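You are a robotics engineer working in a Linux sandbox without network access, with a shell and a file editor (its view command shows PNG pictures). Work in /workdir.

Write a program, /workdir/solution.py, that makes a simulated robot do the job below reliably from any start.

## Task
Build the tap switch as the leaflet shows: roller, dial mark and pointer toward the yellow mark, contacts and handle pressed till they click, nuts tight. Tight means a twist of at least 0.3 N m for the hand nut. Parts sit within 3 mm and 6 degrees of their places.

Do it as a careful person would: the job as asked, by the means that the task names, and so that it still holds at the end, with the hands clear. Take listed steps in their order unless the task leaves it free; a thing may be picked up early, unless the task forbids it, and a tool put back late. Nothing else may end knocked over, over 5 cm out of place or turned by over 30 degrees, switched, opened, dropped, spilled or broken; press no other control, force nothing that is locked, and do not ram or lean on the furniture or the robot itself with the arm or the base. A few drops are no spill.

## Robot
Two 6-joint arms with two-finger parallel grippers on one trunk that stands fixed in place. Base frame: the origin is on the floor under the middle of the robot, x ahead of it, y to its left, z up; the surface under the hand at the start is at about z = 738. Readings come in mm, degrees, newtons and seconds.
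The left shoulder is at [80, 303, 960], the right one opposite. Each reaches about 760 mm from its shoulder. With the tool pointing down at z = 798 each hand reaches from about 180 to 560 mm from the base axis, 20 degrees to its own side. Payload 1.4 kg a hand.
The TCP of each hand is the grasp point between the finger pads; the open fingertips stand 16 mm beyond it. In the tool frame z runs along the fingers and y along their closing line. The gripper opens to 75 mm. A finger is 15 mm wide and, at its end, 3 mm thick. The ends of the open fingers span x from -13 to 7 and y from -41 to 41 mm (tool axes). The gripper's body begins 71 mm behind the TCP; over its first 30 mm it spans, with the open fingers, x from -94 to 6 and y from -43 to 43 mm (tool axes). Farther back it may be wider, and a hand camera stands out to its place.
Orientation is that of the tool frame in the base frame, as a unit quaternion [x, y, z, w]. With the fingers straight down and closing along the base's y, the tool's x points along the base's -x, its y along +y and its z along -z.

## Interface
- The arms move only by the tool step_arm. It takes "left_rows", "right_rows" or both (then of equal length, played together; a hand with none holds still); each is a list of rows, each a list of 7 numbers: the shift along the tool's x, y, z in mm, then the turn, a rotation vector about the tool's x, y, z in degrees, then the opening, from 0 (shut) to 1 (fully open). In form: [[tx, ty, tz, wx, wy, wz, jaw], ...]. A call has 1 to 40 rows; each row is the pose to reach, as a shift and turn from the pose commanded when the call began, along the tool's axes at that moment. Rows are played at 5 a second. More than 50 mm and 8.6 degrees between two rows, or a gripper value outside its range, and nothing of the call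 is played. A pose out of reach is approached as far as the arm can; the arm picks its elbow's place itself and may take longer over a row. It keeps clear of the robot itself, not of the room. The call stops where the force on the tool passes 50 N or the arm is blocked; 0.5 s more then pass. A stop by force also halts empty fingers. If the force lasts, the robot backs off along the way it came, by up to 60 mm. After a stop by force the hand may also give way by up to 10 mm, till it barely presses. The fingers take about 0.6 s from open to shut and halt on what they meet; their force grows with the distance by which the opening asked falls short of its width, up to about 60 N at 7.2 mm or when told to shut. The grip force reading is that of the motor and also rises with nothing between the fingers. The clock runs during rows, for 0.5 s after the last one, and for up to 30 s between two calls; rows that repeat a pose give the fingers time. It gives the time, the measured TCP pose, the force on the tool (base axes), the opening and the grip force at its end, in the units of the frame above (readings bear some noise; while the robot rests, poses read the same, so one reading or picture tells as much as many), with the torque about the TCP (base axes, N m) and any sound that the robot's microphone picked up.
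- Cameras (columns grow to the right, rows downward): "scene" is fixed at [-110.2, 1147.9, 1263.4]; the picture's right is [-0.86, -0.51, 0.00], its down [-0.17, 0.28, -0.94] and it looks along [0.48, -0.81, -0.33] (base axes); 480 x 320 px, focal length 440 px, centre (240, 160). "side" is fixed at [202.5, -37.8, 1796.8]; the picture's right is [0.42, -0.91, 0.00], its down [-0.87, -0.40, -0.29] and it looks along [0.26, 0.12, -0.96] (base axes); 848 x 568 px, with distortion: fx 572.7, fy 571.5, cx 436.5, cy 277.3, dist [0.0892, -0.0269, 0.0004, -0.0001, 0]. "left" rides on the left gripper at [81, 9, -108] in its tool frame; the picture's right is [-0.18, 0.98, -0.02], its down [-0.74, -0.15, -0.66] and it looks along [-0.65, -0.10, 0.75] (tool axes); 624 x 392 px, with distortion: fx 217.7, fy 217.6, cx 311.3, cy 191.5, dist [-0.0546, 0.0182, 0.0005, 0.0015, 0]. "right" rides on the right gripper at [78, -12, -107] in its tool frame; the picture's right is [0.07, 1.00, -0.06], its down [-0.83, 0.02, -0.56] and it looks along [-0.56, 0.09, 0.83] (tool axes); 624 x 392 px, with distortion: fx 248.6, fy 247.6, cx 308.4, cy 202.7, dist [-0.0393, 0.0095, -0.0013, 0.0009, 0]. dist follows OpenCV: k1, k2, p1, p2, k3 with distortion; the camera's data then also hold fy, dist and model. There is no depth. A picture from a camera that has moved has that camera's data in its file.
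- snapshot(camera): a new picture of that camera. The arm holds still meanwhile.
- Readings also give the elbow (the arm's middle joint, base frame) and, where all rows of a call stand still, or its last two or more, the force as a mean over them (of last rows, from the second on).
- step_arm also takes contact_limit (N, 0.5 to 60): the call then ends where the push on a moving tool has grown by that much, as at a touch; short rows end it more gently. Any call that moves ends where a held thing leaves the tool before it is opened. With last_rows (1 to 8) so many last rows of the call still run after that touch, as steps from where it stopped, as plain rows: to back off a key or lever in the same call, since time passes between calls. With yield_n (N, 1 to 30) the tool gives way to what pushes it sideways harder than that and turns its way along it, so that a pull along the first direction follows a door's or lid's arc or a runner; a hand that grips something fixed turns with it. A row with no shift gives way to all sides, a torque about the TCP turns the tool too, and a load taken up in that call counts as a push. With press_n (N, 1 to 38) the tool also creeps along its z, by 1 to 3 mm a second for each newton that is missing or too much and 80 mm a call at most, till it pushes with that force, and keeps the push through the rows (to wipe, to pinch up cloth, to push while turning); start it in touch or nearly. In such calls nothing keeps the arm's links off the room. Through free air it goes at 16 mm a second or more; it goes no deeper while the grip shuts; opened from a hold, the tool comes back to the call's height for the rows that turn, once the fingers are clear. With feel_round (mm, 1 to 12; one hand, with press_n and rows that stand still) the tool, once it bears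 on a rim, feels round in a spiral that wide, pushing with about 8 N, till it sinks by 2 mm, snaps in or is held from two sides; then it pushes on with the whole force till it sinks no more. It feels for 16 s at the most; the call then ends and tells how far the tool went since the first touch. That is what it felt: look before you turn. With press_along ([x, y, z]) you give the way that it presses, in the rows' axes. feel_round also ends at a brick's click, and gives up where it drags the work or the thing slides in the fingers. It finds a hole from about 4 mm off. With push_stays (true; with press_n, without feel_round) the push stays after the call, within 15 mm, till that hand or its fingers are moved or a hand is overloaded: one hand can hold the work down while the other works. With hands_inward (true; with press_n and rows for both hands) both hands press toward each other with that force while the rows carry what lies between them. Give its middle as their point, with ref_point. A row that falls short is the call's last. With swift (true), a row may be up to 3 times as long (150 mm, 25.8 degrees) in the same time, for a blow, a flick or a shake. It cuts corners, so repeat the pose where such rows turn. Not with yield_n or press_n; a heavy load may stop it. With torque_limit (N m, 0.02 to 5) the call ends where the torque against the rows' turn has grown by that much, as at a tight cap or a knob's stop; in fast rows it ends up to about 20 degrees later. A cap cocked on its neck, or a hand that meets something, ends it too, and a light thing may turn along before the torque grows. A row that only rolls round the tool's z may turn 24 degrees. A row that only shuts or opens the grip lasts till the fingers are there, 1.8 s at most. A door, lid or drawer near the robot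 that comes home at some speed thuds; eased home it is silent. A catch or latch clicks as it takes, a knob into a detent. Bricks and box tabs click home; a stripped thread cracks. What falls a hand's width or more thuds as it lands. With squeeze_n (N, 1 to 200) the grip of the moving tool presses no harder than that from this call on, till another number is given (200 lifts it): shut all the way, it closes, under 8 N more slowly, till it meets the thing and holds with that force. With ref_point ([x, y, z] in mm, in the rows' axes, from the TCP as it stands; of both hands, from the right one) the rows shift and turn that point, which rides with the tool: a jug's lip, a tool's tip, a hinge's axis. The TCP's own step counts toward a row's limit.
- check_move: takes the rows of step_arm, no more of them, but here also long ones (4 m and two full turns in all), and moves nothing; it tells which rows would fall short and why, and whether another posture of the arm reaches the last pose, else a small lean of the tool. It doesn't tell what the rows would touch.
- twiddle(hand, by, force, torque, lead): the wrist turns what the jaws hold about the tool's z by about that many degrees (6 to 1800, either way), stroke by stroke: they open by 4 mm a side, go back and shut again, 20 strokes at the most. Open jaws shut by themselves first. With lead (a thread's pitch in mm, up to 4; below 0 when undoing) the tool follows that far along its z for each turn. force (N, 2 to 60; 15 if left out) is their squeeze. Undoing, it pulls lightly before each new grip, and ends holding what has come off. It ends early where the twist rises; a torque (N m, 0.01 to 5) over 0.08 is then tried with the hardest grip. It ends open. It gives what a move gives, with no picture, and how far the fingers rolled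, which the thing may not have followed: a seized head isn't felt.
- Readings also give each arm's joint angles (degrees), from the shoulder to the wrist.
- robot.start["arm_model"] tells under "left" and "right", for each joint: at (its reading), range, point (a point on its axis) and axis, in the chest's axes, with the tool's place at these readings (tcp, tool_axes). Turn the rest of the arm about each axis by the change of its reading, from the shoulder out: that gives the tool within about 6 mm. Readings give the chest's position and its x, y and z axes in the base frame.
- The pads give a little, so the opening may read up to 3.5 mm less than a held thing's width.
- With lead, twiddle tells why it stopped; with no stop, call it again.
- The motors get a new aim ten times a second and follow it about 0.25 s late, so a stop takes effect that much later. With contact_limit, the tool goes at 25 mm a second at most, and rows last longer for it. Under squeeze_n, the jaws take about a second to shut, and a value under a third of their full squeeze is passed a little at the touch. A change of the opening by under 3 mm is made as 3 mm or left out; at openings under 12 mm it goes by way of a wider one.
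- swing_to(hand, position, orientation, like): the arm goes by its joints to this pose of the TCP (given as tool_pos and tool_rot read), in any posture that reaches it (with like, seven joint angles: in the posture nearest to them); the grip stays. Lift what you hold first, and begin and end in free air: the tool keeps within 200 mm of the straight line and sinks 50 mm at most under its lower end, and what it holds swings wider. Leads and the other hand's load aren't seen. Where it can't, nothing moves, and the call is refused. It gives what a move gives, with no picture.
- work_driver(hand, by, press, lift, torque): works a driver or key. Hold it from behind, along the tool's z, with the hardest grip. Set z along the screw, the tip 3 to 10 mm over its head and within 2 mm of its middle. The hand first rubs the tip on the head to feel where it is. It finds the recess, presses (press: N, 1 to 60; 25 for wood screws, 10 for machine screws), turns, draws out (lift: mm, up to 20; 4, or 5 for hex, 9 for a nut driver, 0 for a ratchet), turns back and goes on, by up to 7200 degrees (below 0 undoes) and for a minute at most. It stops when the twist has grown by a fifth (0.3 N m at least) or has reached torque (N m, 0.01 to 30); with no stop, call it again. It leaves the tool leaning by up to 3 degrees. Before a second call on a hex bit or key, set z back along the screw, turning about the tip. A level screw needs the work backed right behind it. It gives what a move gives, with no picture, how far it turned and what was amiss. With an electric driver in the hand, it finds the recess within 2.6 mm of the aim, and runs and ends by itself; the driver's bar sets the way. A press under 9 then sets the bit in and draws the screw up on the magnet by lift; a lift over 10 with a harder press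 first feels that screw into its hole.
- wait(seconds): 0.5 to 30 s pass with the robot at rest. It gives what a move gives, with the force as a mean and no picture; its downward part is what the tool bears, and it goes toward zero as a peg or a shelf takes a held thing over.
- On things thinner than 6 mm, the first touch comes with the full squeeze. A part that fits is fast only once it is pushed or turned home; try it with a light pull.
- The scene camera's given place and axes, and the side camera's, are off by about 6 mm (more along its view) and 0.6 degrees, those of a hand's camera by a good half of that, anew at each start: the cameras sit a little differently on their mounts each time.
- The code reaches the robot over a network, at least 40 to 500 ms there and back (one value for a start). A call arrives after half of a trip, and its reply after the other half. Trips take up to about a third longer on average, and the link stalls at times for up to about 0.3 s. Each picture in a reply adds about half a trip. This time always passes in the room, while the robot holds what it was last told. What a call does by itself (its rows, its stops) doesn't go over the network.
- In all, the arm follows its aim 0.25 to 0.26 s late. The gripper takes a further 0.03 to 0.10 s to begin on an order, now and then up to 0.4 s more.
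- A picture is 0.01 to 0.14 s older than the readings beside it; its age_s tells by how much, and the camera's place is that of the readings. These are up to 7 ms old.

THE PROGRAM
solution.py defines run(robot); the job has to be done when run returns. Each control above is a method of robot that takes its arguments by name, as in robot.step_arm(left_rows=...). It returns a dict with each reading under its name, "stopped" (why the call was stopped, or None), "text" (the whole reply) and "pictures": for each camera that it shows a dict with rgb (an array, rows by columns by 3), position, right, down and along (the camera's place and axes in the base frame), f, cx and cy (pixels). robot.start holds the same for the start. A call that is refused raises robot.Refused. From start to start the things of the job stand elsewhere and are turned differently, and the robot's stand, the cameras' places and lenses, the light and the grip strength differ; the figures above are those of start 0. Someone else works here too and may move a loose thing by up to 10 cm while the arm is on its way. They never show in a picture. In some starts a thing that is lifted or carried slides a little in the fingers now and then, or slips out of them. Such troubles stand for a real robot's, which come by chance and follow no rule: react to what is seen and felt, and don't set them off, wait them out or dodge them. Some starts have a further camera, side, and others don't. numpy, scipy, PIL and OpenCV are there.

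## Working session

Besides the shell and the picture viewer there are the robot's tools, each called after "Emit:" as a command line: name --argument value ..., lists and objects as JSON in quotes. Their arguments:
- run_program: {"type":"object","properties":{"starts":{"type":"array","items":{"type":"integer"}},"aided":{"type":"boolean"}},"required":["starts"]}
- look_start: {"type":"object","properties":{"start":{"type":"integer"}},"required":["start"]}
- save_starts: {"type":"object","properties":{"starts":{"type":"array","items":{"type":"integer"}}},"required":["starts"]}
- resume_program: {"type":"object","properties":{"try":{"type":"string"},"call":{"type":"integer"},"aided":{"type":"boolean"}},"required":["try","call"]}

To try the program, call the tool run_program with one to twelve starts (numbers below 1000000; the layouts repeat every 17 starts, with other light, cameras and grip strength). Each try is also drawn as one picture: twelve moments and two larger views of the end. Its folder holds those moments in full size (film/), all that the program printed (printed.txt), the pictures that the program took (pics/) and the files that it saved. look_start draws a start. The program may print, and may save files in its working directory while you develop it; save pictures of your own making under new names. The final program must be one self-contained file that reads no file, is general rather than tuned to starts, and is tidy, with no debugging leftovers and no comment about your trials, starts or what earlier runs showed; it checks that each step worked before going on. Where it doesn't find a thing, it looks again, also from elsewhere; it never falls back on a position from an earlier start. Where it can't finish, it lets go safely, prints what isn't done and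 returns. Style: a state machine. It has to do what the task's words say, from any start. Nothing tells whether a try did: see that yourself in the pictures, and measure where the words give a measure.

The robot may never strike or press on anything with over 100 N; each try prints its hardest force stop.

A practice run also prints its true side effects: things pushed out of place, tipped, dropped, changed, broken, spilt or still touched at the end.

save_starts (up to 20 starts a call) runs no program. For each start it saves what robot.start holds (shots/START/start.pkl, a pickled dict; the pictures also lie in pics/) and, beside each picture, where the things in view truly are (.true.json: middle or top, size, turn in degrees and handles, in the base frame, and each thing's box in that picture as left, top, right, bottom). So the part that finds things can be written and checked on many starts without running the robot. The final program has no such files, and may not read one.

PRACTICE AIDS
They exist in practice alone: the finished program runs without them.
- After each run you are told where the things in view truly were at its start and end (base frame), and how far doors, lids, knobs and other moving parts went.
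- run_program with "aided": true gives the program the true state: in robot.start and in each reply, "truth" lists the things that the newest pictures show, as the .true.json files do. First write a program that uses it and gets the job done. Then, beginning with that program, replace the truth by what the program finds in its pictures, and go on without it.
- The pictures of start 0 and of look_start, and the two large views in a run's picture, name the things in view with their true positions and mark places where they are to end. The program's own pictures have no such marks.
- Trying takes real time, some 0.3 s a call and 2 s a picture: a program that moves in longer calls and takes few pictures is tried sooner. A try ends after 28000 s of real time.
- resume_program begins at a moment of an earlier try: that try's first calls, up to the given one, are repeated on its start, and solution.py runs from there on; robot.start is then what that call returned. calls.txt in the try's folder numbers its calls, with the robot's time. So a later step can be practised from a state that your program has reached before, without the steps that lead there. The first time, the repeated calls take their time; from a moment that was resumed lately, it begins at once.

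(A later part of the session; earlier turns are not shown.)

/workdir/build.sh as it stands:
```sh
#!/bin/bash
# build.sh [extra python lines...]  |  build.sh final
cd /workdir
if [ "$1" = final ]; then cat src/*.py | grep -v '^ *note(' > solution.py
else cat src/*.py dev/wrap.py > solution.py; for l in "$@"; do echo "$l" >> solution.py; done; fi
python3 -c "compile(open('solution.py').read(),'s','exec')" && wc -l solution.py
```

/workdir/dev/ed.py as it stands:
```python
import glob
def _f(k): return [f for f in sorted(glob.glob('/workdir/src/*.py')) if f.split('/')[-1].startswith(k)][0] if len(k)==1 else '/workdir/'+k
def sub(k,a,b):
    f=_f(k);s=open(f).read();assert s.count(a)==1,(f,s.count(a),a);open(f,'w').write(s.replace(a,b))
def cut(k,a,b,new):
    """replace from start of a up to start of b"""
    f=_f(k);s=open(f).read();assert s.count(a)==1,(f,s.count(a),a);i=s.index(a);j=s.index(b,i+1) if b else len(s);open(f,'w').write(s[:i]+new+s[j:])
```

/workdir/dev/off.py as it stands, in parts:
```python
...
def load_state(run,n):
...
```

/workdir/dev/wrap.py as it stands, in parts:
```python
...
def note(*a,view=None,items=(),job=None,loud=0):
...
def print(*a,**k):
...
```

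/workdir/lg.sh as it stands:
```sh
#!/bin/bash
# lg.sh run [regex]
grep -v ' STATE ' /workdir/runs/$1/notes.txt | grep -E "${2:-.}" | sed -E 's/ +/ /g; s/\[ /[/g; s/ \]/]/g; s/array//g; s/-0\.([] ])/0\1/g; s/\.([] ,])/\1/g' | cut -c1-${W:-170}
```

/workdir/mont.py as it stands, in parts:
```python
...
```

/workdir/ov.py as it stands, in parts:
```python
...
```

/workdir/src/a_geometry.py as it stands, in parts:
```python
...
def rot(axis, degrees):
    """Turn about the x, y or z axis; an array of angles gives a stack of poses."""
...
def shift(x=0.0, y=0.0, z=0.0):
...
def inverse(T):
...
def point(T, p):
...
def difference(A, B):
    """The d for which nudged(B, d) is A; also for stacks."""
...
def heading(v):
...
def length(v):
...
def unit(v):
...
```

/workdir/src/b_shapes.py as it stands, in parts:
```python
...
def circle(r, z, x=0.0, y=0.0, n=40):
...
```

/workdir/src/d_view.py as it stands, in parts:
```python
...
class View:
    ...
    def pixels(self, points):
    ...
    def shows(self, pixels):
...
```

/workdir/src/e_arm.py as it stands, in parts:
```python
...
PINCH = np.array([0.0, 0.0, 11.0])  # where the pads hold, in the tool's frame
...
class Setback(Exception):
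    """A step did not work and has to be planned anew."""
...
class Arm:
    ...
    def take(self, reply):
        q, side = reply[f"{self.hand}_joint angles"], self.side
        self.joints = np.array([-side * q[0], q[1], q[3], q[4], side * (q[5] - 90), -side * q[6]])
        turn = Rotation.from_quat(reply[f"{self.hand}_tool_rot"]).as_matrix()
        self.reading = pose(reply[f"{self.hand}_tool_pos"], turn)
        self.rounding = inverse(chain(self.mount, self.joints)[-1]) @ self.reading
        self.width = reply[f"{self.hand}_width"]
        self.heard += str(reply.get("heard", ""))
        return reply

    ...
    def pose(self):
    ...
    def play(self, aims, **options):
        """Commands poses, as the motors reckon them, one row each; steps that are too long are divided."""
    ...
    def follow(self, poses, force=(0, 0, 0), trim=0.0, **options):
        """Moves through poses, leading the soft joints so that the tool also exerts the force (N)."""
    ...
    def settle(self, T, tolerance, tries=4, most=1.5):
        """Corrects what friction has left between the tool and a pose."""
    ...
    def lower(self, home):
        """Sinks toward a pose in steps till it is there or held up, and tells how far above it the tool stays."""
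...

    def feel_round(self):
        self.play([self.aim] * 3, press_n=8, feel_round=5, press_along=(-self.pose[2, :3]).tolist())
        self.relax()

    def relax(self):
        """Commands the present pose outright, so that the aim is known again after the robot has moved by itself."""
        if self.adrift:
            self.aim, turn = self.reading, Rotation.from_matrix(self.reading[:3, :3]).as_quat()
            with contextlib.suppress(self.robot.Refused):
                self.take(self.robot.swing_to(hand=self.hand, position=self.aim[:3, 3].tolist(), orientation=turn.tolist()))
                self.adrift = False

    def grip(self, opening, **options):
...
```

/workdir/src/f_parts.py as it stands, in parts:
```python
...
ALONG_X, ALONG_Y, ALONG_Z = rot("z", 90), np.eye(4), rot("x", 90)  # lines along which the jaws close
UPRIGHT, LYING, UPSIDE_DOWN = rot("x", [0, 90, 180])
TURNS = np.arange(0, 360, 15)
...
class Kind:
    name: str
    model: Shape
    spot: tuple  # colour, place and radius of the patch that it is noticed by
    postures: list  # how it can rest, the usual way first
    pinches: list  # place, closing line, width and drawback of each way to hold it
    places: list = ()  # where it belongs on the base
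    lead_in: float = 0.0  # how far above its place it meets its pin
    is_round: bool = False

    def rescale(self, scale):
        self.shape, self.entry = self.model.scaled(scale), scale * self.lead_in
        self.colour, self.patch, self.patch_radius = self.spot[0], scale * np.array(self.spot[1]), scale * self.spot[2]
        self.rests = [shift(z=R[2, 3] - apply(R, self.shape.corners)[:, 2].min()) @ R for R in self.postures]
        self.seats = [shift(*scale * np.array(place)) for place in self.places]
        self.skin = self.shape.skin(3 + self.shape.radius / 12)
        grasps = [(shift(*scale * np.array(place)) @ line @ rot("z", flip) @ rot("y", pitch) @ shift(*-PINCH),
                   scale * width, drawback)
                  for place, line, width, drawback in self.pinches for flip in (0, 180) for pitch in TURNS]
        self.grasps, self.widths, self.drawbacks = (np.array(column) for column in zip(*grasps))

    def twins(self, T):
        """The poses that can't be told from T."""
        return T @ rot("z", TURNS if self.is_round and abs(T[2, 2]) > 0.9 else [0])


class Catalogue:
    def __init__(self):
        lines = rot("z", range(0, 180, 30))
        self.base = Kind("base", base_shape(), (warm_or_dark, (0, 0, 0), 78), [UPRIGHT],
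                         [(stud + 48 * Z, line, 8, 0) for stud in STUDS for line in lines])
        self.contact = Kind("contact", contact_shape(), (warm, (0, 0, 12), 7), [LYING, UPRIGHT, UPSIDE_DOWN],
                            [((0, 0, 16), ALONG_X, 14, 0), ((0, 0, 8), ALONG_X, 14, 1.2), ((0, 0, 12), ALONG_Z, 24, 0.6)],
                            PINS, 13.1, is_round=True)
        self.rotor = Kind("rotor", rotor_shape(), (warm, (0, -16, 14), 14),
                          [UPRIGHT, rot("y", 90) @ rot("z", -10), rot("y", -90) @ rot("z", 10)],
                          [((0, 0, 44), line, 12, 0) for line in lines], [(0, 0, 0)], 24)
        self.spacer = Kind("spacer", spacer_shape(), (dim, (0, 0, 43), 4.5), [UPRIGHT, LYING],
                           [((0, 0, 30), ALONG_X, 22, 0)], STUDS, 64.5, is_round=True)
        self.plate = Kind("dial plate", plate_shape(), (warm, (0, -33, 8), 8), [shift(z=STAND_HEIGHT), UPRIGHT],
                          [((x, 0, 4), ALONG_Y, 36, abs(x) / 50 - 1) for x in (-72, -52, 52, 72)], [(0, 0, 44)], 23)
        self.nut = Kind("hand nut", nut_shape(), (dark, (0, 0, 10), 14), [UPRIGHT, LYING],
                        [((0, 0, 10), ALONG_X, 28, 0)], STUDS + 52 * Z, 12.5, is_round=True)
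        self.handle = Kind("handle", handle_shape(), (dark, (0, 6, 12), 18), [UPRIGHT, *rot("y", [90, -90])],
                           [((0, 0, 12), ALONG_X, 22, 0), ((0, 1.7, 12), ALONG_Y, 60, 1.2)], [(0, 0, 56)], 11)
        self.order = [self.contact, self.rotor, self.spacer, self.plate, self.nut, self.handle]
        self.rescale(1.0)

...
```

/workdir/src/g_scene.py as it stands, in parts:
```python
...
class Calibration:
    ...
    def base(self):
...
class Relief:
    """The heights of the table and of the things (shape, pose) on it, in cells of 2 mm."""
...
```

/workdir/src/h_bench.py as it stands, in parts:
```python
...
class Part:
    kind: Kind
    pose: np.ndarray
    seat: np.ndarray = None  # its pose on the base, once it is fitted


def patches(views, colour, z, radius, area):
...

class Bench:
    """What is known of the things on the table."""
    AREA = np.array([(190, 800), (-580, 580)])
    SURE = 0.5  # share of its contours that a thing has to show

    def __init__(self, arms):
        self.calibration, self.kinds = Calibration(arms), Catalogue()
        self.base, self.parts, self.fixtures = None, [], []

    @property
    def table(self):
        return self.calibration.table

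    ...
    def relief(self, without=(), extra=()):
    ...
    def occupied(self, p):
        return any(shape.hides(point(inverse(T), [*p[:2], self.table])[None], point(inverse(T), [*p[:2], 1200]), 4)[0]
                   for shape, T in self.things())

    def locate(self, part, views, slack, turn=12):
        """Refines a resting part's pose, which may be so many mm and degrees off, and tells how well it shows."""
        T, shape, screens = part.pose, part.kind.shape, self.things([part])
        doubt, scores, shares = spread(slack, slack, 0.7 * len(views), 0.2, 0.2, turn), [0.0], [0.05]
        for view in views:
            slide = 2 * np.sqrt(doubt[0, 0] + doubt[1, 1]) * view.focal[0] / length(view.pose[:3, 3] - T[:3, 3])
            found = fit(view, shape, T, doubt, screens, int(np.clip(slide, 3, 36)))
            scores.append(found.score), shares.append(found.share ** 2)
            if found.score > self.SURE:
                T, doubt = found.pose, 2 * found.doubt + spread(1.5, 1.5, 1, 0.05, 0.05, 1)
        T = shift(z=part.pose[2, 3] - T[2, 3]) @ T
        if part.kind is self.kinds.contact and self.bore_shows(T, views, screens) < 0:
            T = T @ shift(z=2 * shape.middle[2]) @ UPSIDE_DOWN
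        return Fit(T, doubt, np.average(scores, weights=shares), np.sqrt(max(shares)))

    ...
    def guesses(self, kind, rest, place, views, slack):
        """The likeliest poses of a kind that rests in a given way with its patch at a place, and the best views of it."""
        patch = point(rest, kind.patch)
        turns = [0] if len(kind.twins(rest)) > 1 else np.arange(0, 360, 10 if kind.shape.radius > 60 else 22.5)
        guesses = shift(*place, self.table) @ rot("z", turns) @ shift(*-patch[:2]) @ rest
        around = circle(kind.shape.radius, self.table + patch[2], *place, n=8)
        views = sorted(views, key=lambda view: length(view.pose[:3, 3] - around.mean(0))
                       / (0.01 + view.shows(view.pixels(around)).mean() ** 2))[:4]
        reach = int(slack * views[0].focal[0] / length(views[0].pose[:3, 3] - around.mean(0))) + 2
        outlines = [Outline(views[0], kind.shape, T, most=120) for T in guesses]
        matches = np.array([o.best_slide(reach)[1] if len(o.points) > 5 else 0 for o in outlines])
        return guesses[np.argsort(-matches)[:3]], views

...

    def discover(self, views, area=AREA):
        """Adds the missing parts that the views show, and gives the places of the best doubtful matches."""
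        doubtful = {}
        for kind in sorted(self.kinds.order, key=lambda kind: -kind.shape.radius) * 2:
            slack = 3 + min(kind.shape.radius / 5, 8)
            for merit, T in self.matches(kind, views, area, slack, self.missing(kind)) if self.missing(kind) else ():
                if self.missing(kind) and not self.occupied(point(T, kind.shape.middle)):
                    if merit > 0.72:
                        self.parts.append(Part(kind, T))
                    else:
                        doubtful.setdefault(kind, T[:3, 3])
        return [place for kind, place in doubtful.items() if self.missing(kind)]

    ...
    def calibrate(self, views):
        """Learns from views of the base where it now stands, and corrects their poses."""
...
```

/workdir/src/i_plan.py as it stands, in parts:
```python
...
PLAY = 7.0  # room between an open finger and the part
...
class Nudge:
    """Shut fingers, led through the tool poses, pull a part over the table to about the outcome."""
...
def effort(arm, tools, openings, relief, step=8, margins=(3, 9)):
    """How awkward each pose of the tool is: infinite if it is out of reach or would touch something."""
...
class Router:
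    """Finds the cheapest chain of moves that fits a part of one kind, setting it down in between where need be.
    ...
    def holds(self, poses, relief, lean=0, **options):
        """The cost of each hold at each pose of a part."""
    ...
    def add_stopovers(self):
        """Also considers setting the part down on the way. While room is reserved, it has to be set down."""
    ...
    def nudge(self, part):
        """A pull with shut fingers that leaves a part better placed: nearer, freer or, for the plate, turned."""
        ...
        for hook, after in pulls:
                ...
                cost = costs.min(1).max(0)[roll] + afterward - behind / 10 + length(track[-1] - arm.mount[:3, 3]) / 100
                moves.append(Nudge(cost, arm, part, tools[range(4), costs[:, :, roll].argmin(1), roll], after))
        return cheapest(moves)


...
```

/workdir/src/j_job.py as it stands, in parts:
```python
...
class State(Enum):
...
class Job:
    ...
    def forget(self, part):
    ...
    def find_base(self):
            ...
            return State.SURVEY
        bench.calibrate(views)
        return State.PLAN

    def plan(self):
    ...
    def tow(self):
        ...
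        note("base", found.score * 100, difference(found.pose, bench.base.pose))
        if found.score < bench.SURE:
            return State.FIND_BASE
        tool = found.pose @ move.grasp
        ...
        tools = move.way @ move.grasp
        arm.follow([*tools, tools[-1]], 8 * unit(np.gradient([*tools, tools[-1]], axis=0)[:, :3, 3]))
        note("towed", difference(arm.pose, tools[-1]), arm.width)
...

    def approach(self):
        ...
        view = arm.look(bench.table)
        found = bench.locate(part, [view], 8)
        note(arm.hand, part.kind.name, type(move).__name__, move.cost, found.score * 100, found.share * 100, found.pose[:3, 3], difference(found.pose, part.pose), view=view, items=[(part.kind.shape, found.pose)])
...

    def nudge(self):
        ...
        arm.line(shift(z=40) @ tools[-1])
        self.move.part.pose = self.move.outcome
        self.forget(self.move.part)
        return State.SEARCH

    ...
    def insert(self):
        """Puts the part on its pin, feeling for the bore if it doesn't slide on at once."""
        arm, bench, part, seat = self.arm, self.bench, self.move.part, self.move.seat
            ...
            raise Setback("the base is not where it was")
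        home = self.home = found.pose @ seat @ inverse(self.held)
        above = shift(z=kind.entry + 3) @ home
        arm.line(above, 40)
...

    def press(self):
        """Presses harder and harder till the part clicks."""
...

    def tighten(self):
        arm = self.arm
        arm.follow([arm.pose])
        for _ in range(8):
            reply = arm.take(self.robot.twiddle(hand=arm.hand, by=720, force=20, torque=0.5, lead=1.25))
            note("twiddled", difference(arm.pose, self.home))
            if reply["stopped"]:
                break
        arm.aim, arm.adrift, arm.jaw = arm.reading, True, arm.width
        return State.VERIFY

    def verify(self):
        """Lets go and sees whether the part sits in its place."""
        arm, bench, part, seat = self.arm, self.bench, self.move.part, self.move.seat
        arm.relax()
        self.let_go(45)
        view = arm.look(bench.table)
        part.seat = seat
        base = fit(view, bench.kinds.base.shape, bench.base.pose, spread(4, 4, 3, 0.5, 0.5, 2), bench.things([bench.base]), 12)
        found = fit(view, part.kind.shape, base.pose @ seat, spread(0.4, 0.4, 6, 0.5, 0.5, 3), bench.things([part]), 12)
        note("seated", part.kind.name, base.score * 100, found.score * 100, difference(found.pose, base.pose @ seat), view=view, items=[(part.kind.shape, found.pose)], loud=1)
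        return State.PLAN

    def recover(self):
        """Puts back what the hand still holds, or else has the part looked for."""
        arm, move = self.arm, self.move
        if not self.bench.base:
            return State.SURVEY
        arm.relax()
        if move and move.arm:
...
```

```bash
cd /workdir && ./lg.sh 017_start14 | tail -5; ./lg.sh 017_start3 | tail -5; ./lg.sh 017_start9 | grep -vE ' (down|set) ' | awk '/rotor Move/{f=1} /seated rotor/{f=0} f' | cut -c1-125 | tail -32;  ./lg.sh 017_start9 'twiddled|seated [rsdh]|cpu'
```

```text
557 1330s left spacer Move 1.5 31.6 100.0 [591.4 44.9 737.8] [0 0 0 0 0 0] [ov92]
561 1338s spacer [(1.07, ([592, 45, 738]), 1.0)]
563 1342s left spacer Move 1.5 39.7 100.0 [592.2 45.3 737.8] [0 0 0 0 0 0] [ov93]
567 1349s spacer [(1.04, ([593, 45, 738]), 1.0)]
567 1349s cpu 56.8 MB 207
301 696s contact [(1.11, ([392, 397, 739]), 0.0)]
301 696s contact [(1.11, ([392, 397, 739]), 0.0)]
326 741s contact [(1.09, ([368, 399, 739]), -0.0)]
326 741s contact [(1.09, ([368, 399, 739]), -0.0)]
326 741s cpu 48.6 MB 193
286 667s left rotor Move 1.4 81.8 85.8 [591.9 238.6 733.1] [-1 -1.8 0 0 -0.1 0.4] [ov46]
288 672s gripped 11.0 11.6 [0.5 -1.8 -0.9 -0.1 -0.1 -0.1]
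290 676s in hand 80.4 78.8 73.9 [0.9 0.1 2.5 -0.2 -0.3 -0.1] 11.0 [ov47]
295 684s left rotor Move 0.1 67.4 100.0 [456.4 139.7 733.5] [-2.6 0.7 0 0 -0.1 -1.3] [ov48]
297 689s gripped 11.0 11.6 [-1.2 -0.6 -3 0.3 0.1 -0.1]
299 692s in hand 69.7 73.2 68.4 [1.2 -0.2 0.3 0.4 -1.8 -2.1] 11.0 [ov49]
299 692s base 86.1 68.5 [-1.7 -1.3 -0.6 -0.1 -0.2 -0.2] [ov50]
301 695s above [0 -0.8 26.4 0.3 0 0.1]
302 697s lower 15.4 [0.7 -0.4 19.1 -0.3 0 -0.2]
303 698s lower 8.1 [0.6 -0.7 18.7 -0.4 0 0]
306 718s felt [-1 1.8 19.5 -2.2 -0.9 -0.3]
307 720s lower 8.5 [-0.5 -0.7 18.5 -0.7 0.3 -0.1]
310 740s felt [-1.8 0.9 19.7 -3.1 -0.5 -0.2]
311 741s lower 8.7 [-0.6 0 18.6 -0.6 0.4 0]
314 761s felt [-1.5 1.2 19.3 -3.5 -1.5 0]
314 761s PRINT INSERT: the rotor doesn't go on
317 766s in hand 82.2 83.8 68.3 [-0.3 0.5 1 -0.4 0.4 0.3] 11.0 [ov51]
322 774s left rotor Move 0.1 66.5 100.0 [455.8 139.8 733.5] [0.7 1 0 0.1 -0.1 -0.6] [ov52]
324 778s gripped 11.0 11.6 [-1.4 0.8 -2.5 0 0.1 -0.2]
326 781s in hand 74.4 81.0 77.3 [-0.3 0.1 1 -0.2 -1.2 -1.8] 11.0 [ov53]
326 781s base 86.1 80.4 [-1.3 -0.9 -1.1 0.3 -0.3 -0.4] [ov54]
330 787s above [-0.4 0.1 26 0.3 -0.2 0.1]
331 789s lower 15.0 [-0.3 0.6 11.9 0.2 0.2 0.1]
332 791s lower 0.9 [0.3 0.7 0.6 0.4 0 0.2]
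333 792s lower -3 [0.8 1.3 -0.9 0.2 -0.1 0.2]
336 795s seated rotor 84.6 74.2 [0.2 -0.1 0.7 0.1 -0.1 -0.7] [ov55]
353 829s seated spacer 85.1 98.1 [0.1 -0.1 -0.5 0.3 0.2 0.1] [ov59]
374 875s seated spacer 89.0 95.8 [0 -0.3 -0.3 0.4 -0.2 0.1] [ov63]
391 906s seated dial plate 82.5 92.7 [-0.2 -0.2 1.2 0.2 0.2 0] [ov67]
404 992s twiddled [2 1.5 2.5 4.2 0.3 175.6]
405 1069s twiddled [5 2.7 0.1 4.1 0.1 164.3]
406 1147s twiddled [5.5 2.9 3.9 4.4 1.3 163.7]
407 1218s twiddled [6.5 4 -0.3 6.2 1.8 174.5]
408 1282s twiddled [9.5 5.6 -1.9 5.2 2.2 168]
409 1354s twiddled [9.9 6.1 -3.9 5 1.8 168.4]
410 1424s twiddled [10.2 4.7 -4.1 3.9 1.6 154.1]
411 1503s twiddled [11.8 4.7 -2.2 4.6 0.9 168.1]
415 1508s seated hand nut 88.0 64.7 [-0.1 0.1 6.6 0 0.1 0.2] [ov71]
429 1599s twiddled [-0.2 2.8 -10.3 -1.1 5.2 152.5]
430 1665s twiddled [-0.4 2.1 -30.4 -0.7 5.3 150]
431 1723s twiddled [-1.7 -0.8 -44.8 -0.8 5.4 149.9]
435 1727s seated hand nut 69.5 19.5 [-0.1 0 1.5 0.1 0.1 0.1] [ov75]
460 1785s seated handle 86.5 90.7 [-0.1 -0.2 -1 0.2 -0.1 -0.1] [ov81]
462 1794s cpu 31.5 MB 206
```

```bash
cd /workdir && ./lg.sh 017_start3 | grep -vE ' (down|lower|above) ' | tail -32 | head -22| cut -c1-125; ./lg.sh 017_start14 | grep -vE ' (down|set) ' | awk '/rotor Move/{f=1} /seated rotor/{f=0} f' | grep -v felt| cut -c1-125 | tail -32; ./ov.py 017_start14 92 93; cp tmp/a.png tmp/b.png; ./ov.py 017_start9 49 53; cp tmp/a.png tmp/c.png;  ./ov.py 017_start12 69 71; python3 mont.py tmp/a.png 1 .8 tmp/b.png tmp/c.png tmp/a.png
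```

```text
172 430s set [-0.4 -0.7 -0.3 -0.1 0.2 -0.1] [270 140 732.7] [1.1 0.9 -0.3 6.4 -6.4 -0.1]
176 436s left contact Move 0.1 88.9 100.0 [272.9 139.7 732.7] [3.4 0.4 0 0 0 -8.7] [ov23]
178 441s gripped 12.5 13.6 [-1.1 0.4 -0.2 0.2 0.2 -0.1]
180 444s in hand 84.6 84.7 39.3 [-0.8 0 -0.1 0 -0.1 0] 12.5 [ov24]
180 444s base 86.0 65.3 [-0.3 -2.2 -1.1 0.2 -0.2 -0.1] [ov25]
188 454s seated contact 86.7 80.3 [0 0.1 0 0 0 0.1] [ov26]
190 461s left contact Nudge 10.3 81.4 100.0 [460.7 355.6 739.2] [4.8 0.6 0 0 0 -2.1] [ov27]
196 476s contact [(1.21, ([431, 373, 739]), -0.0)]
198 482s left contact Nudge 10.2 81.9 100.0 [431.9 372.8 739.3] [0.5 0 0 0 0 1.8] [ov28]
204 497s contact [(1.2, ([411, 386, 739]), 0.0)]
206 504s left contact Nudge 10.1 86.7 100.0 [410.2 386.3 739.3] [-0.6 0.2 0 0 0 1] [ov29]
212 519s contact [(0.6, ([372, 399, 733]), 1.0), (0.54, ([372, 399, 733]), 1.0), (0.36, ([361, -57, 733]), 1.0)]
212 519s contact [(0.6, ([372, 399, 733]), 1.0), (0.54, ([372, 399, 733]), 1.0), (0.36, ([361, -57, 733]), 1.0)]
214 524s contact [(0.37, ([361, -57, 733]), 1.0), (0.13, ([401, -28, 739]), 0.0), (0.12, ([244, -39, 739]), 0.0)]
214 524s contact [(0.37, ([361, -57, 733]), 1.0), (0.13, ([401, -28, 739]), 0.0), (0.12, ([244, -39, 739]), 0.0)]
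239 570s contact [(0.58, ([814, 27, 739]), 0.0), (0.4, ([764, 322, 739]), -0.0), (0.34, ([790, 36, 733]), 1.0)]
239 570s contact [(0.58, ([814, 27, 739]), 0.0), (0.4, ([764, 322, 739]), -0.0), (0.34, ([790, 36, 733]), 1.0)]
243 581s contact [(0.19, ([795, 51, 733]), 1.0), (0.17, ([291, 65, 739]), 0.0), (0.11, ([795, 51, 733]), 1.0)]
243 581s contact [(0.19, ([795, 51, 733]), 1.0), (0.17, ([291, 65, 739]), 0.0), (0.11, ([795, 51, 733]), 1.0)]
245 586s contact [(0.37, ([799, 47, 733]), 1.0), (0.36, ([799, 47, 733]), 1.0), (0.33, ([801, 47, 739]), 0.0)]
245 586s contact [(0.37, ([799, 47, 733]), 1.0), (0.36, ([799, 47, 733]), 1.0), (0.33, ([801, 47, 739]), 0.0)]
270 633s contact [(0.58, ([814, 28, 739]), 0.0), (0.37, ([753, 333, 739]), 0.0), (0.35, ([799, 60, 739]), -0.0)]
297 766s left rotor Move 0.1 66.1 100.0 [410.7 161.2 737.3] [-2.7 -1.1 0 0 -0.1 -3.6] [ov47]
300 772s gripped 11.1 11.7 [-1.8 0.4 -0.5 -0.1 0.1 0.1]
302 777s in hand 59.5 58.4 67.7 [0.4 0.2 -0.1 0 -1.5 -0.4] 11.1 [ov48]
302 777s base 79.0 70.9 [-1 -1.4 -1.1 -0.2 0 0] [ov49]
304 780s above [-0.8 0.2 25.9 0.1 0 0.1]
305 782s lower 14.9 [-2.4 -0.5 19.9 0.1 0.1 -0.1]
309 803s lower 10.1 [-0.3 -0.5 19.7 -0.4 0 0.1]
313 825s lower 10.3 [0.3 0.4 19.7 -1 0.5 0.2]
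316 844s PRINT INSERT: the rotor doesn't go on
319 851s in hand 80.7 80.0 67.7 [-0.9 -0.1 0.9 0.1 -0.1 -0.2] 11.1 [ov50]
324 860s left rotor Move 0.1 62.6 100.0 [409.5 159.5 737.3] [-0.5 -0.9 0 -0.1 0.1 0] [ov51]
326 864s gripped 10.8 11.7 [-1 -0.7 -1.3 0 0.1 0.1]
328 869s in hand 66.1 65.3 67.0 [0.7 -0.1 0.2 0.2 -0.5 -0.4] 10.8 [ov52]
328 869s base 77.3 62.0 [-0.4 -0.5 -0.7 -0.2 0 0] [ov53]
331 874s above [0.2 0.5 26.8 0.1 -0.1 -0.1]
332 875s lower 15.8 [-0.4 -0.5 15.9 0.1 -0.1 -0.2]
333 877s lower 4.9 [0.2 1 2.7 0.1 -0.1 -0.2]
334 878s lower -3 [-0.2 -0.2 -0.1 0.1 -0.1 -0.3]
```

View /workdir/tmp/a.png

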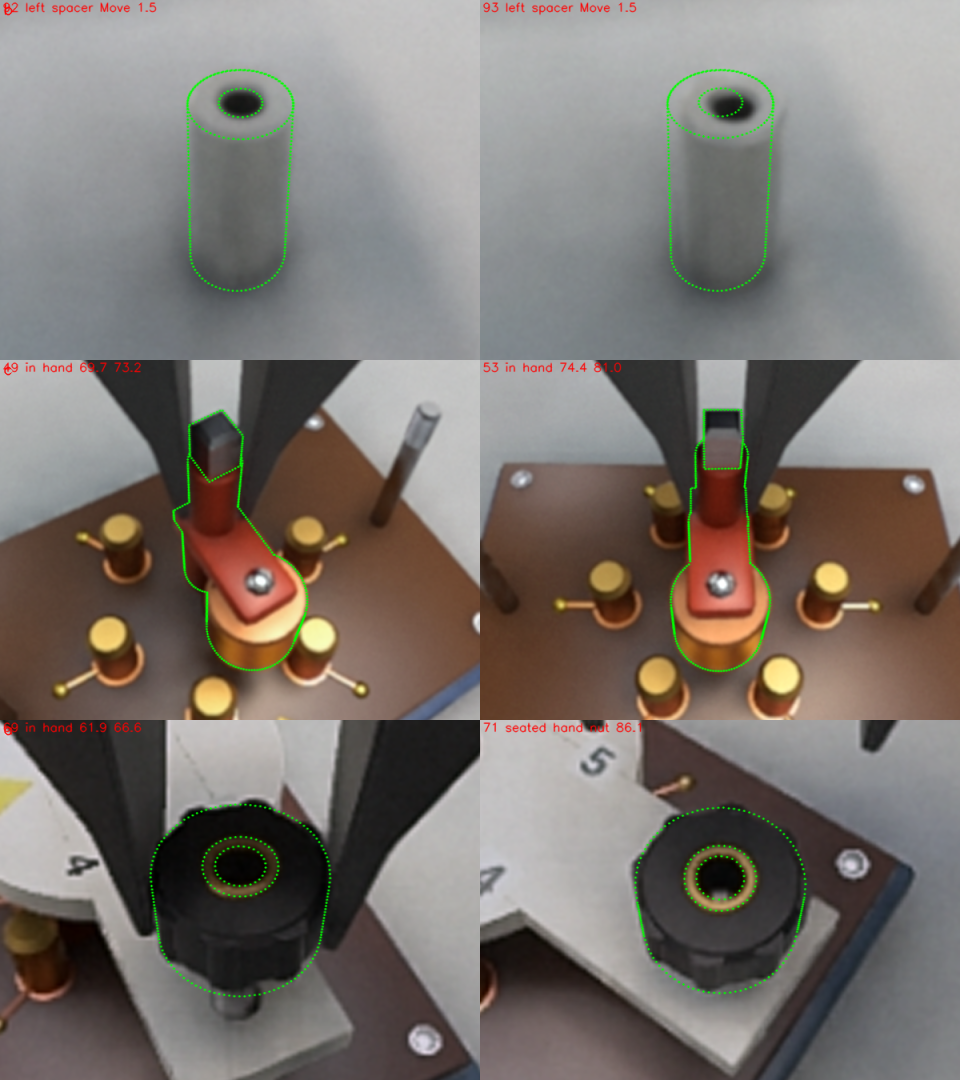

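```bash
cd /workdir
cat > tmp/q1.py <<'E'
exec(open('/workdir/dev/off.py').read())
for run,n in (('017_start3',188),):
    job=load_state(run,n);B=job.bench;k=B.kinds.contact;R=Router(B,job.arms,k,B.base.pose);R.add_stopovers()
    f=lambda c:' '.join('%d:%d/%d/%d'%(i//144,i%144//48,i%48//24,i%24*15) for i in np.flatnonzero(np.isfinite(c)))
    print('onward',f(R.onward[:144]))
    print([(p.kind.name,p.pose[:2,3].round()) for p in B.parts if p.pose[1,3]>250])
    for p in [p for p in B.parts if p.kind is k and p.seat is None]:
        print(p.pose[:3,3],heading(p.pose[:3,2]))
        print('take',f(R.holds(k.twins(p.pose),B.relief([p]))[0]),'|',f(R.holds(k.twins(p.pose),Relief(B.table,[]))[0]))
E
python3 tmp/q1.py; ./lg.sh 017_start3 | grep -vE ' (down|lower|above) ' | sed -n 9,40p | cut -c1-125
```

```text
onward 0:0/0/135 0:0/0/150 0:0/0/165 0:0/0/180 0:0/0/195 0:0/0/210 0:0/0/225 0:0/0/240 0:0/0/255 0:0/0/270 0:0/0/285 0:0/0/300 0:0/0/315 0:0/1/45 0:0/1/60 0:0/1/75 0:0/1/90 0:0/1/105 0:0/1/120 0:0/1/135 0:0/1/150 0:0/1/165 0:0/1/180 0:0/1/195 0:0/1/210 0:0/1/225 0:1/0/135 0:1/0/150 0:1/0/165 0:1/0/180 0:1/0/195 0:1/0/210 0:1/0/225 0:1/0/240 0:1/0/255 0:1/0/270 0:1/0/285 0:1/0/300 0:1/0/315 0:1/1/45 0:1/1/60 0:1/1/75 0:1/1/90 0:1/1/105 0:1/1/120 0:1/1/135 0:1/1/150 0:1/1/165 0:1/1/180 0:1/1/195 0:1/1/210 0:1/1/225 0:2/0/0 0:2/0/15 0:2/0/30 0:2/0/45 0:2/0/315 0:2/0/330 0:2/0/345 0:2/1/0 0:2/1/15 0:2/1/30 0:2/1/45 0:2/1/315 0:2/1/330 0:2/1/345
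[('rotor', array([461., 414.])), ('spacer', array([609., 390.])), ('hand nut', array([387., 413.])), ('hand nut', array([512., 450.])), ('contact', array([456., 355.])), ('contact', array([642., 437.]))]
[455.88 355.02 739.2 ] 57.41251700010377
take 0:0/0/45 0:0/0/60 0:0/0/75 0:1/0/45 0:1/0/60 0:1/0/75 0:2/0/180 0:2/0/195 | 0:0/0/45 0:0/0/60 0:0/0/75 0:0/0/90 0:0/0/105 0:1/0/45 0:1/0/60 0:1/0/75 0:1/0/90 0:1/0/105 0:1/0/120 0:2/0/135 0:2/0/150 0:2/0/165 0:2/0/180 0:2/0/195
[642.33 436.7  739.2 ] -34.651708458867354
take 0:0/0/45 0:1/0/45 | 0:0/0/45 0:1/0/45 0:2/1/135
[604.83 -63.29 739.2 ] 11.145342266315792
take 1:0/0/45 1:1/0/45 | 1:0/0/45 1:1/0/45
43 84s contact [(0.71, ([504, -187, 739]), 0.0), (0.39, ([509, -195, 733]), 1.0), (0.37, ([509, -195, 733]), 1.0)]
48 107s contact [(0.88, ([508, -183, 739]), 0.0), (0.05, ([654, 225, 739]), 0.0)]
50 114s right handle Move 1.3 83.6 100.0 [391 70.4 732.6] [10.9 -3 0 0 0 -0.7] [ov1]
52 118s gripped 20.7 21.3 [-1.5 0.2 -1.8 -0.2 0.1 0]
54 125s in hand 88.7 87.3 80.0 [2 0.4 -0.9 -0.1 0.6 0.5] 20.7 [ov2]
55 128s set [-1.2 -0.1 2.4 -0.1 0 0.2] [408.8 -148.8 732.6] [-1.2 -0.2 2.4 -0.1 0 0.2]
60 139s base 77.3 [-0.7 0.5 0 -0.1 -0.3 0.1]
63 149s towed [-3.3 15 -15.7 3.9 0.9 0.5] 6.6
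66 152s towed [-3.8 14.4 -13.2 3.3 0.9 0.7] 6.6 [328 0] -134.2
86 209s base [341.1 18] 81.2 [330.9 10.7 759.2] [86.7 8.9] [True True]
86 209s calibrated 8 8 96.8 732.7 [334.2 12.3 -144.2] [12.7 1.8 -2.2 -0.6 -0.6 0.2 0.1 1 -0.4 3.8 1.9 -3.8 1.2 -0.3 -1.6 0 0.
89 222s left contact Move 1.6 89.1 100.0 [527.6 413.7 739.2] [4.5 -1.9 0 0 0 -0.4] [ov3]
91 227s gripped 12.5 13.6 [-0.5 -0.3 0.3 -0.1 0.2 0.1]
93 233s in hand 89.5 93.8 30.2 [0.4 0 0.2 0 -0.1 0] 12.5 [ov4]
94 235s set [-0.6 -0.7 1 -0.3 0.1 0.1] [270 140 732.7] [1.1 0.9 1.1 6.1 -6.3 0.1]
98 242s left contact Move 0.1 88.3 100.0 [272.2 139.3 732.7] [2.8 -0.1 0 0 0 -9.9] [ov5]
100 246s gripped 12.5 13.6 [-1.3 0 -0.7 0.1 0.1 0]
102 250s in hand 75.0 75.1 39.3 [-0.5 0.1 0.1 0 -0.3 0] 12.5 [ov6]
102 250s base 86.9 71.7 [-0.4 -1.8 -0.4 0.4 -0.1 0] [ov7]
107 259s pressed 16 [-0.1 0.1 0.2 -0.2 -0.2 0.3] snap
110 262s seated contact 90.5 90.6 [0 0 0.1 0 0 0.1] [ov8]
113 273s right contact Move 1.6 89.7 100.0 [604.8 -63.3 739.2] [-22.7 -5.7 0 -35.5 176.5 0] [ov9]
115 278s right contact Move 1.6 90.7 100.0 [571.5 -194.6 739.2] [-9.1 -20.9 0 -169.4 60.9 0] [ov10]
117 285s right contact Move 2.6 83.7 100.0 [503.4 -185.4 739.2] [-4.6 -2.1 0 0 0 3.8] [ov11]
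119 290s gripped 12.5 13.6 [-0.2 0.3 -0.6 0.1 -0.1 0.1]
121 295s in hand 80.5 83.6 65.5 [-0.2 0.1 0 0 1.1 -0.1] 12.5 [ov12]
122 298s set [-0.6 0.4 0.1 -0.3 -0.2 0] [427 -81.1 739.3] [-0.6 0.3 0.1 -0.3 -0.2 0]
127 317s left contact Move 1.6 89.8 100.0 [427.7 -79.2 739.3] [1.3 1.5 0 0 0 0.2] [ov13]
129 322s gripped 12.5 13.6 [0.1 -1.4 1.1 -0.2 -0.2 -0.1]
131 331s in hand 91.3 91.9 35.2 [-0.1 0 -0.1 0 -0.5 0] 12.5 [ov14]
132 333s set [-0.6 -0.1 0.2 -0.1 -0.1 0.1] [270 140 732.7] [1 1.5 0.2 6.5 -6.7 0.1]
136 339s left contact Move 0.1 88.6 100.0 [272.8 140.9 732.7] [3.4 1 0 0 0 -6.6] [ov15]
```

```bash
cd /workdir && python3 - <<'E'
exec(open('/workdir/dev/ed.py').read())
sub('f','UPRIGHT, LYING, UPSIDE_DOWN = rot("x", [0, 90, 180])','UPRIGHT, LYING, UPSIDE_DOWN = np.eye(4), rot("x", 90), rot("y", 180)')
sub('h','''once it is fitted
''','''once it is fitted
    nudges: int = 0
''')
sub('i','moves.append(Nudge(cost, arm','moves.append(Nudge(cost + part.nudges, arm')
sub('j','''        self.move.part.pose = self.move.outcome
''','''        self.move.part.pose = self.move.outcome
        self.move.part.nudges += 1
''')
sub('j','8 * unit(np.gradient','11 * unit(np.gradient')
sub('h','''    SURE = 0.5  # share of its contours that a thing has to show
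''','''    SURE, LIKELY = 0.5, 0.27  # share of its contours that a thing has to show anywhere, and where it is expected
''')
sub('h','def locate(self, part, views, slack, turn=12):','def locate(self, part, views, slack, turn=12, enough=SURE):')
sub('h','''            if found.score > self.SURE:
                T, doubt''','''            if found.score > enough:
                T, doubt''')
sub('j','bench.locate(part, [view], 8)','bench.locate(part, [view], 8, enough=bench.LIKELY)')
sub('j','''        if found.score < bench.SURE:
            self.forget(part)''','''        if found.score < (bench.LIKELY if part.kind is bench.kinds.spacer else bench.SURE - 0.05):
            self.forget(part)''')
sub('h','''        around = circle(kind.shape.radius, self.table + patch[2], *place, n=8)
        views = sorted(views, key=lambda view: length(view.pose[:3, 3] - around.mean(0))
                       / (0.01 + view.shows(view.pixels(around)).mean() ** 2))[:4]
        reach = int(slack * views[0].focal[0] / length(views[0].pose[:3, 3] - around.mean(0))) + 2
''','''        views = best_views(views, kind.shape, guesses[0])
        reach = int(slack * views[0].focal[0] / length(views[0].pose[:3, 3] - guesses[0, :3, 3])) + 2
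''')
sub('h','''class Bench:''','''def best_views(views, shape, T):
    x, y, z = point(T, shape.middle)
    around = circle(shape.radius, z, x, y, n=8)
    return sorted(views, key=lambda view: length(view.pose[:3, 3] - (x, y, z))
                  / (0.01 + view.shows(view.pixels(around)).mean() ** 2))[:4]


class Bench:''')
sub('h','''    def discover(self''','''    def refresh(self, views):
        """Follows loose parts that have shifted a little, and forgets those that are gone from their places."""
        for part in [part for part in self.parts if part.seat is None]:
            found = self.locate(part, best_views(views, part.kind.shape, part.pose), 7)
            note("refresh", part.kind.name, found.score * 100, found.share * 100, difference(found.pose, part.pose)) if found.share > 0.9 and (found.score < 0.5 or length(found.pose[:3, 3] - part.pose[:3, 3]) > 8) else 0
            if found.score > self.SURE:
                part.pose = found.pose
            elif found.score < self.LIKELY and found.share > 0.9:
                self.parts.remove(part)

    def discover(self''')
sub('h','''        doubtful = {}
''','''        doubtful = {}
        self.refresh(views)
''')
sub('h','[*p[:2], 1200]), 4)','[*p[:2], 1200]), 2)')
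sub('j','''        bench.calibrate(views)
        return State.PLAN''','''        bench.calibrate(views)
        self.leads = bench.discover(views)
        return State.PLAN''')
cut('e','    def feel_round(','    def relax(','')
cut('j','''        above = shift(z=kind.entry + 3) @ home''','''    def press(''','''        height = kind.entry
        for attempt in range(16):
            x, y, _ = point(rot("z", 137.5 * attempt), 0.65 * attempt ** 0.5 * X)
            turn = self.random.normal() * 40 / kind.shape.radius * (attempt > 1 and not kind.is_round)
            self.home = found.pose @ seat @ shift(x, y) @ rot("z", turn) @ inverse(self.held)
            above = shift(z=height + 3) @ self.home
            arm.follow([shift(z=max(above[2, 3] - arm.pose[2, 3], 0)) @ arm.pose, above, above])
            arm.settle(above, (0.8, 0.8, 2), 2 if attempt else 4)
            height = arm.lower(self.home)
            note("tried", attempt, difference(arm.pose, home))
            if height < kind.short + 3:
                return State.TIGHTEN if kind is bench.kinds.nut else State.PRESS if kind.short else State.VERIFY
        raise Setback(f"the {kind.name} doesn't go on")

''')
sub('j','home = self.home = found.pose','home = found.pose')
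sub('j',"feeling for the bore if it doesn't slide on at once","trying round about if it doesn't slide on at once")
sub('f','''    is_round: bool = False
''','''    short: float = 0.0  # how far above its place it stays till it is pressed or screwed down
    is_round: bool = False
''')
sub('f','PINS, 13.1, is_round','PINS, 13.1, 1.2, is_round');sub('f','12.5, is_round','12.5, 6, is_round');sub('f','[(0, 0, 56)], 11)','[(0, 0, 56)], 11, 1.2)')
sub('e','''        self.heard +=''','''        self.twist = reply[f"{self.hand}_ft_torque"][2]
        self.heard +=''')
cut('j','    def tighten(','    def verify(','''    def tighten(self):
        """Runs the nut down stroke by stroke, and twists it tight."""
        arm, move = self.arm, self.move
        opening = move.width + 2 * PLAY
        axis = shift(*point(self.home @ self.held, 12 * Z))
        tools = axis @ rot("z", heading(arm.pose[:2, 0]) - np.arange(-360, 361, 7.5)) @ rot("x", 180) @ shift(*-PINCH)
        blocked, at = np.flatnonzero(effort(arm, tools, opening, self.bench.relief([move.part])) == np.inf), 48
        first, last = blocked[blocked < at].max() + 1, blocked[blocked > at].min() - 1
        note("range", first, last)
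        for stroke in range(30):
            arm.grip(opening)
            arm.follow([*tools[first:at + 1][::-1], tools[first]])
            arm.grip(0, squeeze_n=20)
            note("grip", arm.width, arm.twist * 100, difference(arm.pose, tools[first]))
            reply = arm.follow([*tools[first:last + 1], tools[last]], (0, 0, -2), torque_limit=0.25)
            at = first + abs(tools[first:last + 1, :2, 0] - arm.pose[:2, 0]).sum(1).argmin()
            note("stroke", stroke, at, arm.width, arm.twist * 100, difference(arm.pose, tools[at]), reply["stopped"], arm.heard)
            if reply["stopped"] or abs(arm.twist) > 0.15:
                break
        arm.grip(0, squeeze_n=200)
        for _ in range(EXTRA.pop(0)):
            arm.play([arm.aim @ rot("z", 1.5)])
            note("twist", arm.width, arm.twist * 100, difference(arm.pose, tools[at]), difference(arm.reading, arm.aim)[5], arm.heard)
            if abs(arm.twist) > LIMIT[0]:
                break
        LIMIT.pop(0)
        return State.VERIFY

''')
E
./build.sh "RESUME=('017_start12',471)" "EXTRA=[40,40];LIMIT=[.5,2.5]" "STOP=lambda job: not LIMIT or job.patience<110"
```

```text
1641 solution.py
```

Emit:
resume_program --try "017_start12" --call 471 --aided true

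```text
start 12: the program ran to its end; ended at 1521 s after 302 calls; force stops 0; side effects: ts dial is still touched; picture: runs/018_start12/film.png
truly, at the start (base frame, mm): tap switch base middle [547.0, -1.0, 796.0], turned -115.0 degrees; rotor middle [447.0, -216.0, 783.0], turned 177.0 degrees; spacer middle [279.0, 177.0, 771.0], turned -1.0 degrees; spacer middle [565.0, 257.0, 771.0], turned -18.0 degrees; dial plate middle [614.0, -222.0, 766.0], turned -89.0 degrees; fixed contact middle [322.0, 354.0, 755.0], turned 28.0 degrees; fixed contact middle [555.0, 369.0, 755.0], turned -150.0 degrees; fixed contact middle [363.0, -293.0, 755.0], turned 83.0 degrees; fixed contact middle [385.0, 19.0, 755.0], turned -117.0 degrees; fixed contact middle [320.0, 23.0, 755.0], turned 74.0 degrees; fixed contact middle [396.0, 124.0, 755.0], turned -49.0 degrees; hand nut middle [548.0, 216.0, 757.0], turned 62.0 degrees; hand nut middle [517.0, -160.0, 757.0], turned 138.0 degrees; pointer handle middle [531.0, -406.0, 760.0], turned 50.0 degrees
truly, at the end (base frame, mm): tap switch base middle [346.0, -4.0, 796.0], turned 177.0 degrees; rotor middle [346.0, 9.0, 811.0], turned 178.0 degrees; spacer middle [269.0, 1.0, 799.0], turned -138.0 degrees; spacer middle [424.0, -9.0, 799.0], turned 159.0 degrees; dial plate middle [346.0, -5.0, 826.0], turned 177.0 degrees; fixed contact middle [383.0, -6.0, 789.0], turned -128.0 degrees; fixed contact middle [308.0, -2.0, 789.0], turned 66.0 degrees; fixed contact middle [363.0, -38.0, 789.0], turned 71.0 degrees; fixed contact middle [325.0, -36.0, 789.0], turned -143.0 degrees; fixed contact middle [329.0, 30.0, 789.0], turned 25.0 degrees; fixed contact middle [366.0, 28.0, 789.0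], turned -127.0 degrees; hand nut middle [423.0, -9.0, 842.0], turned -80.0 degrees; hand nut middle [268.0, 1.0, 840.0], turned 42.0 degrees; pointer handle middle [531.0, -406.0, 760.0], turned 50.0 degrees; leaflet middle [791.0, 73.0, 876.0], turned -89.0 degrees
APPROACH: the right arm fell short of its aim
```

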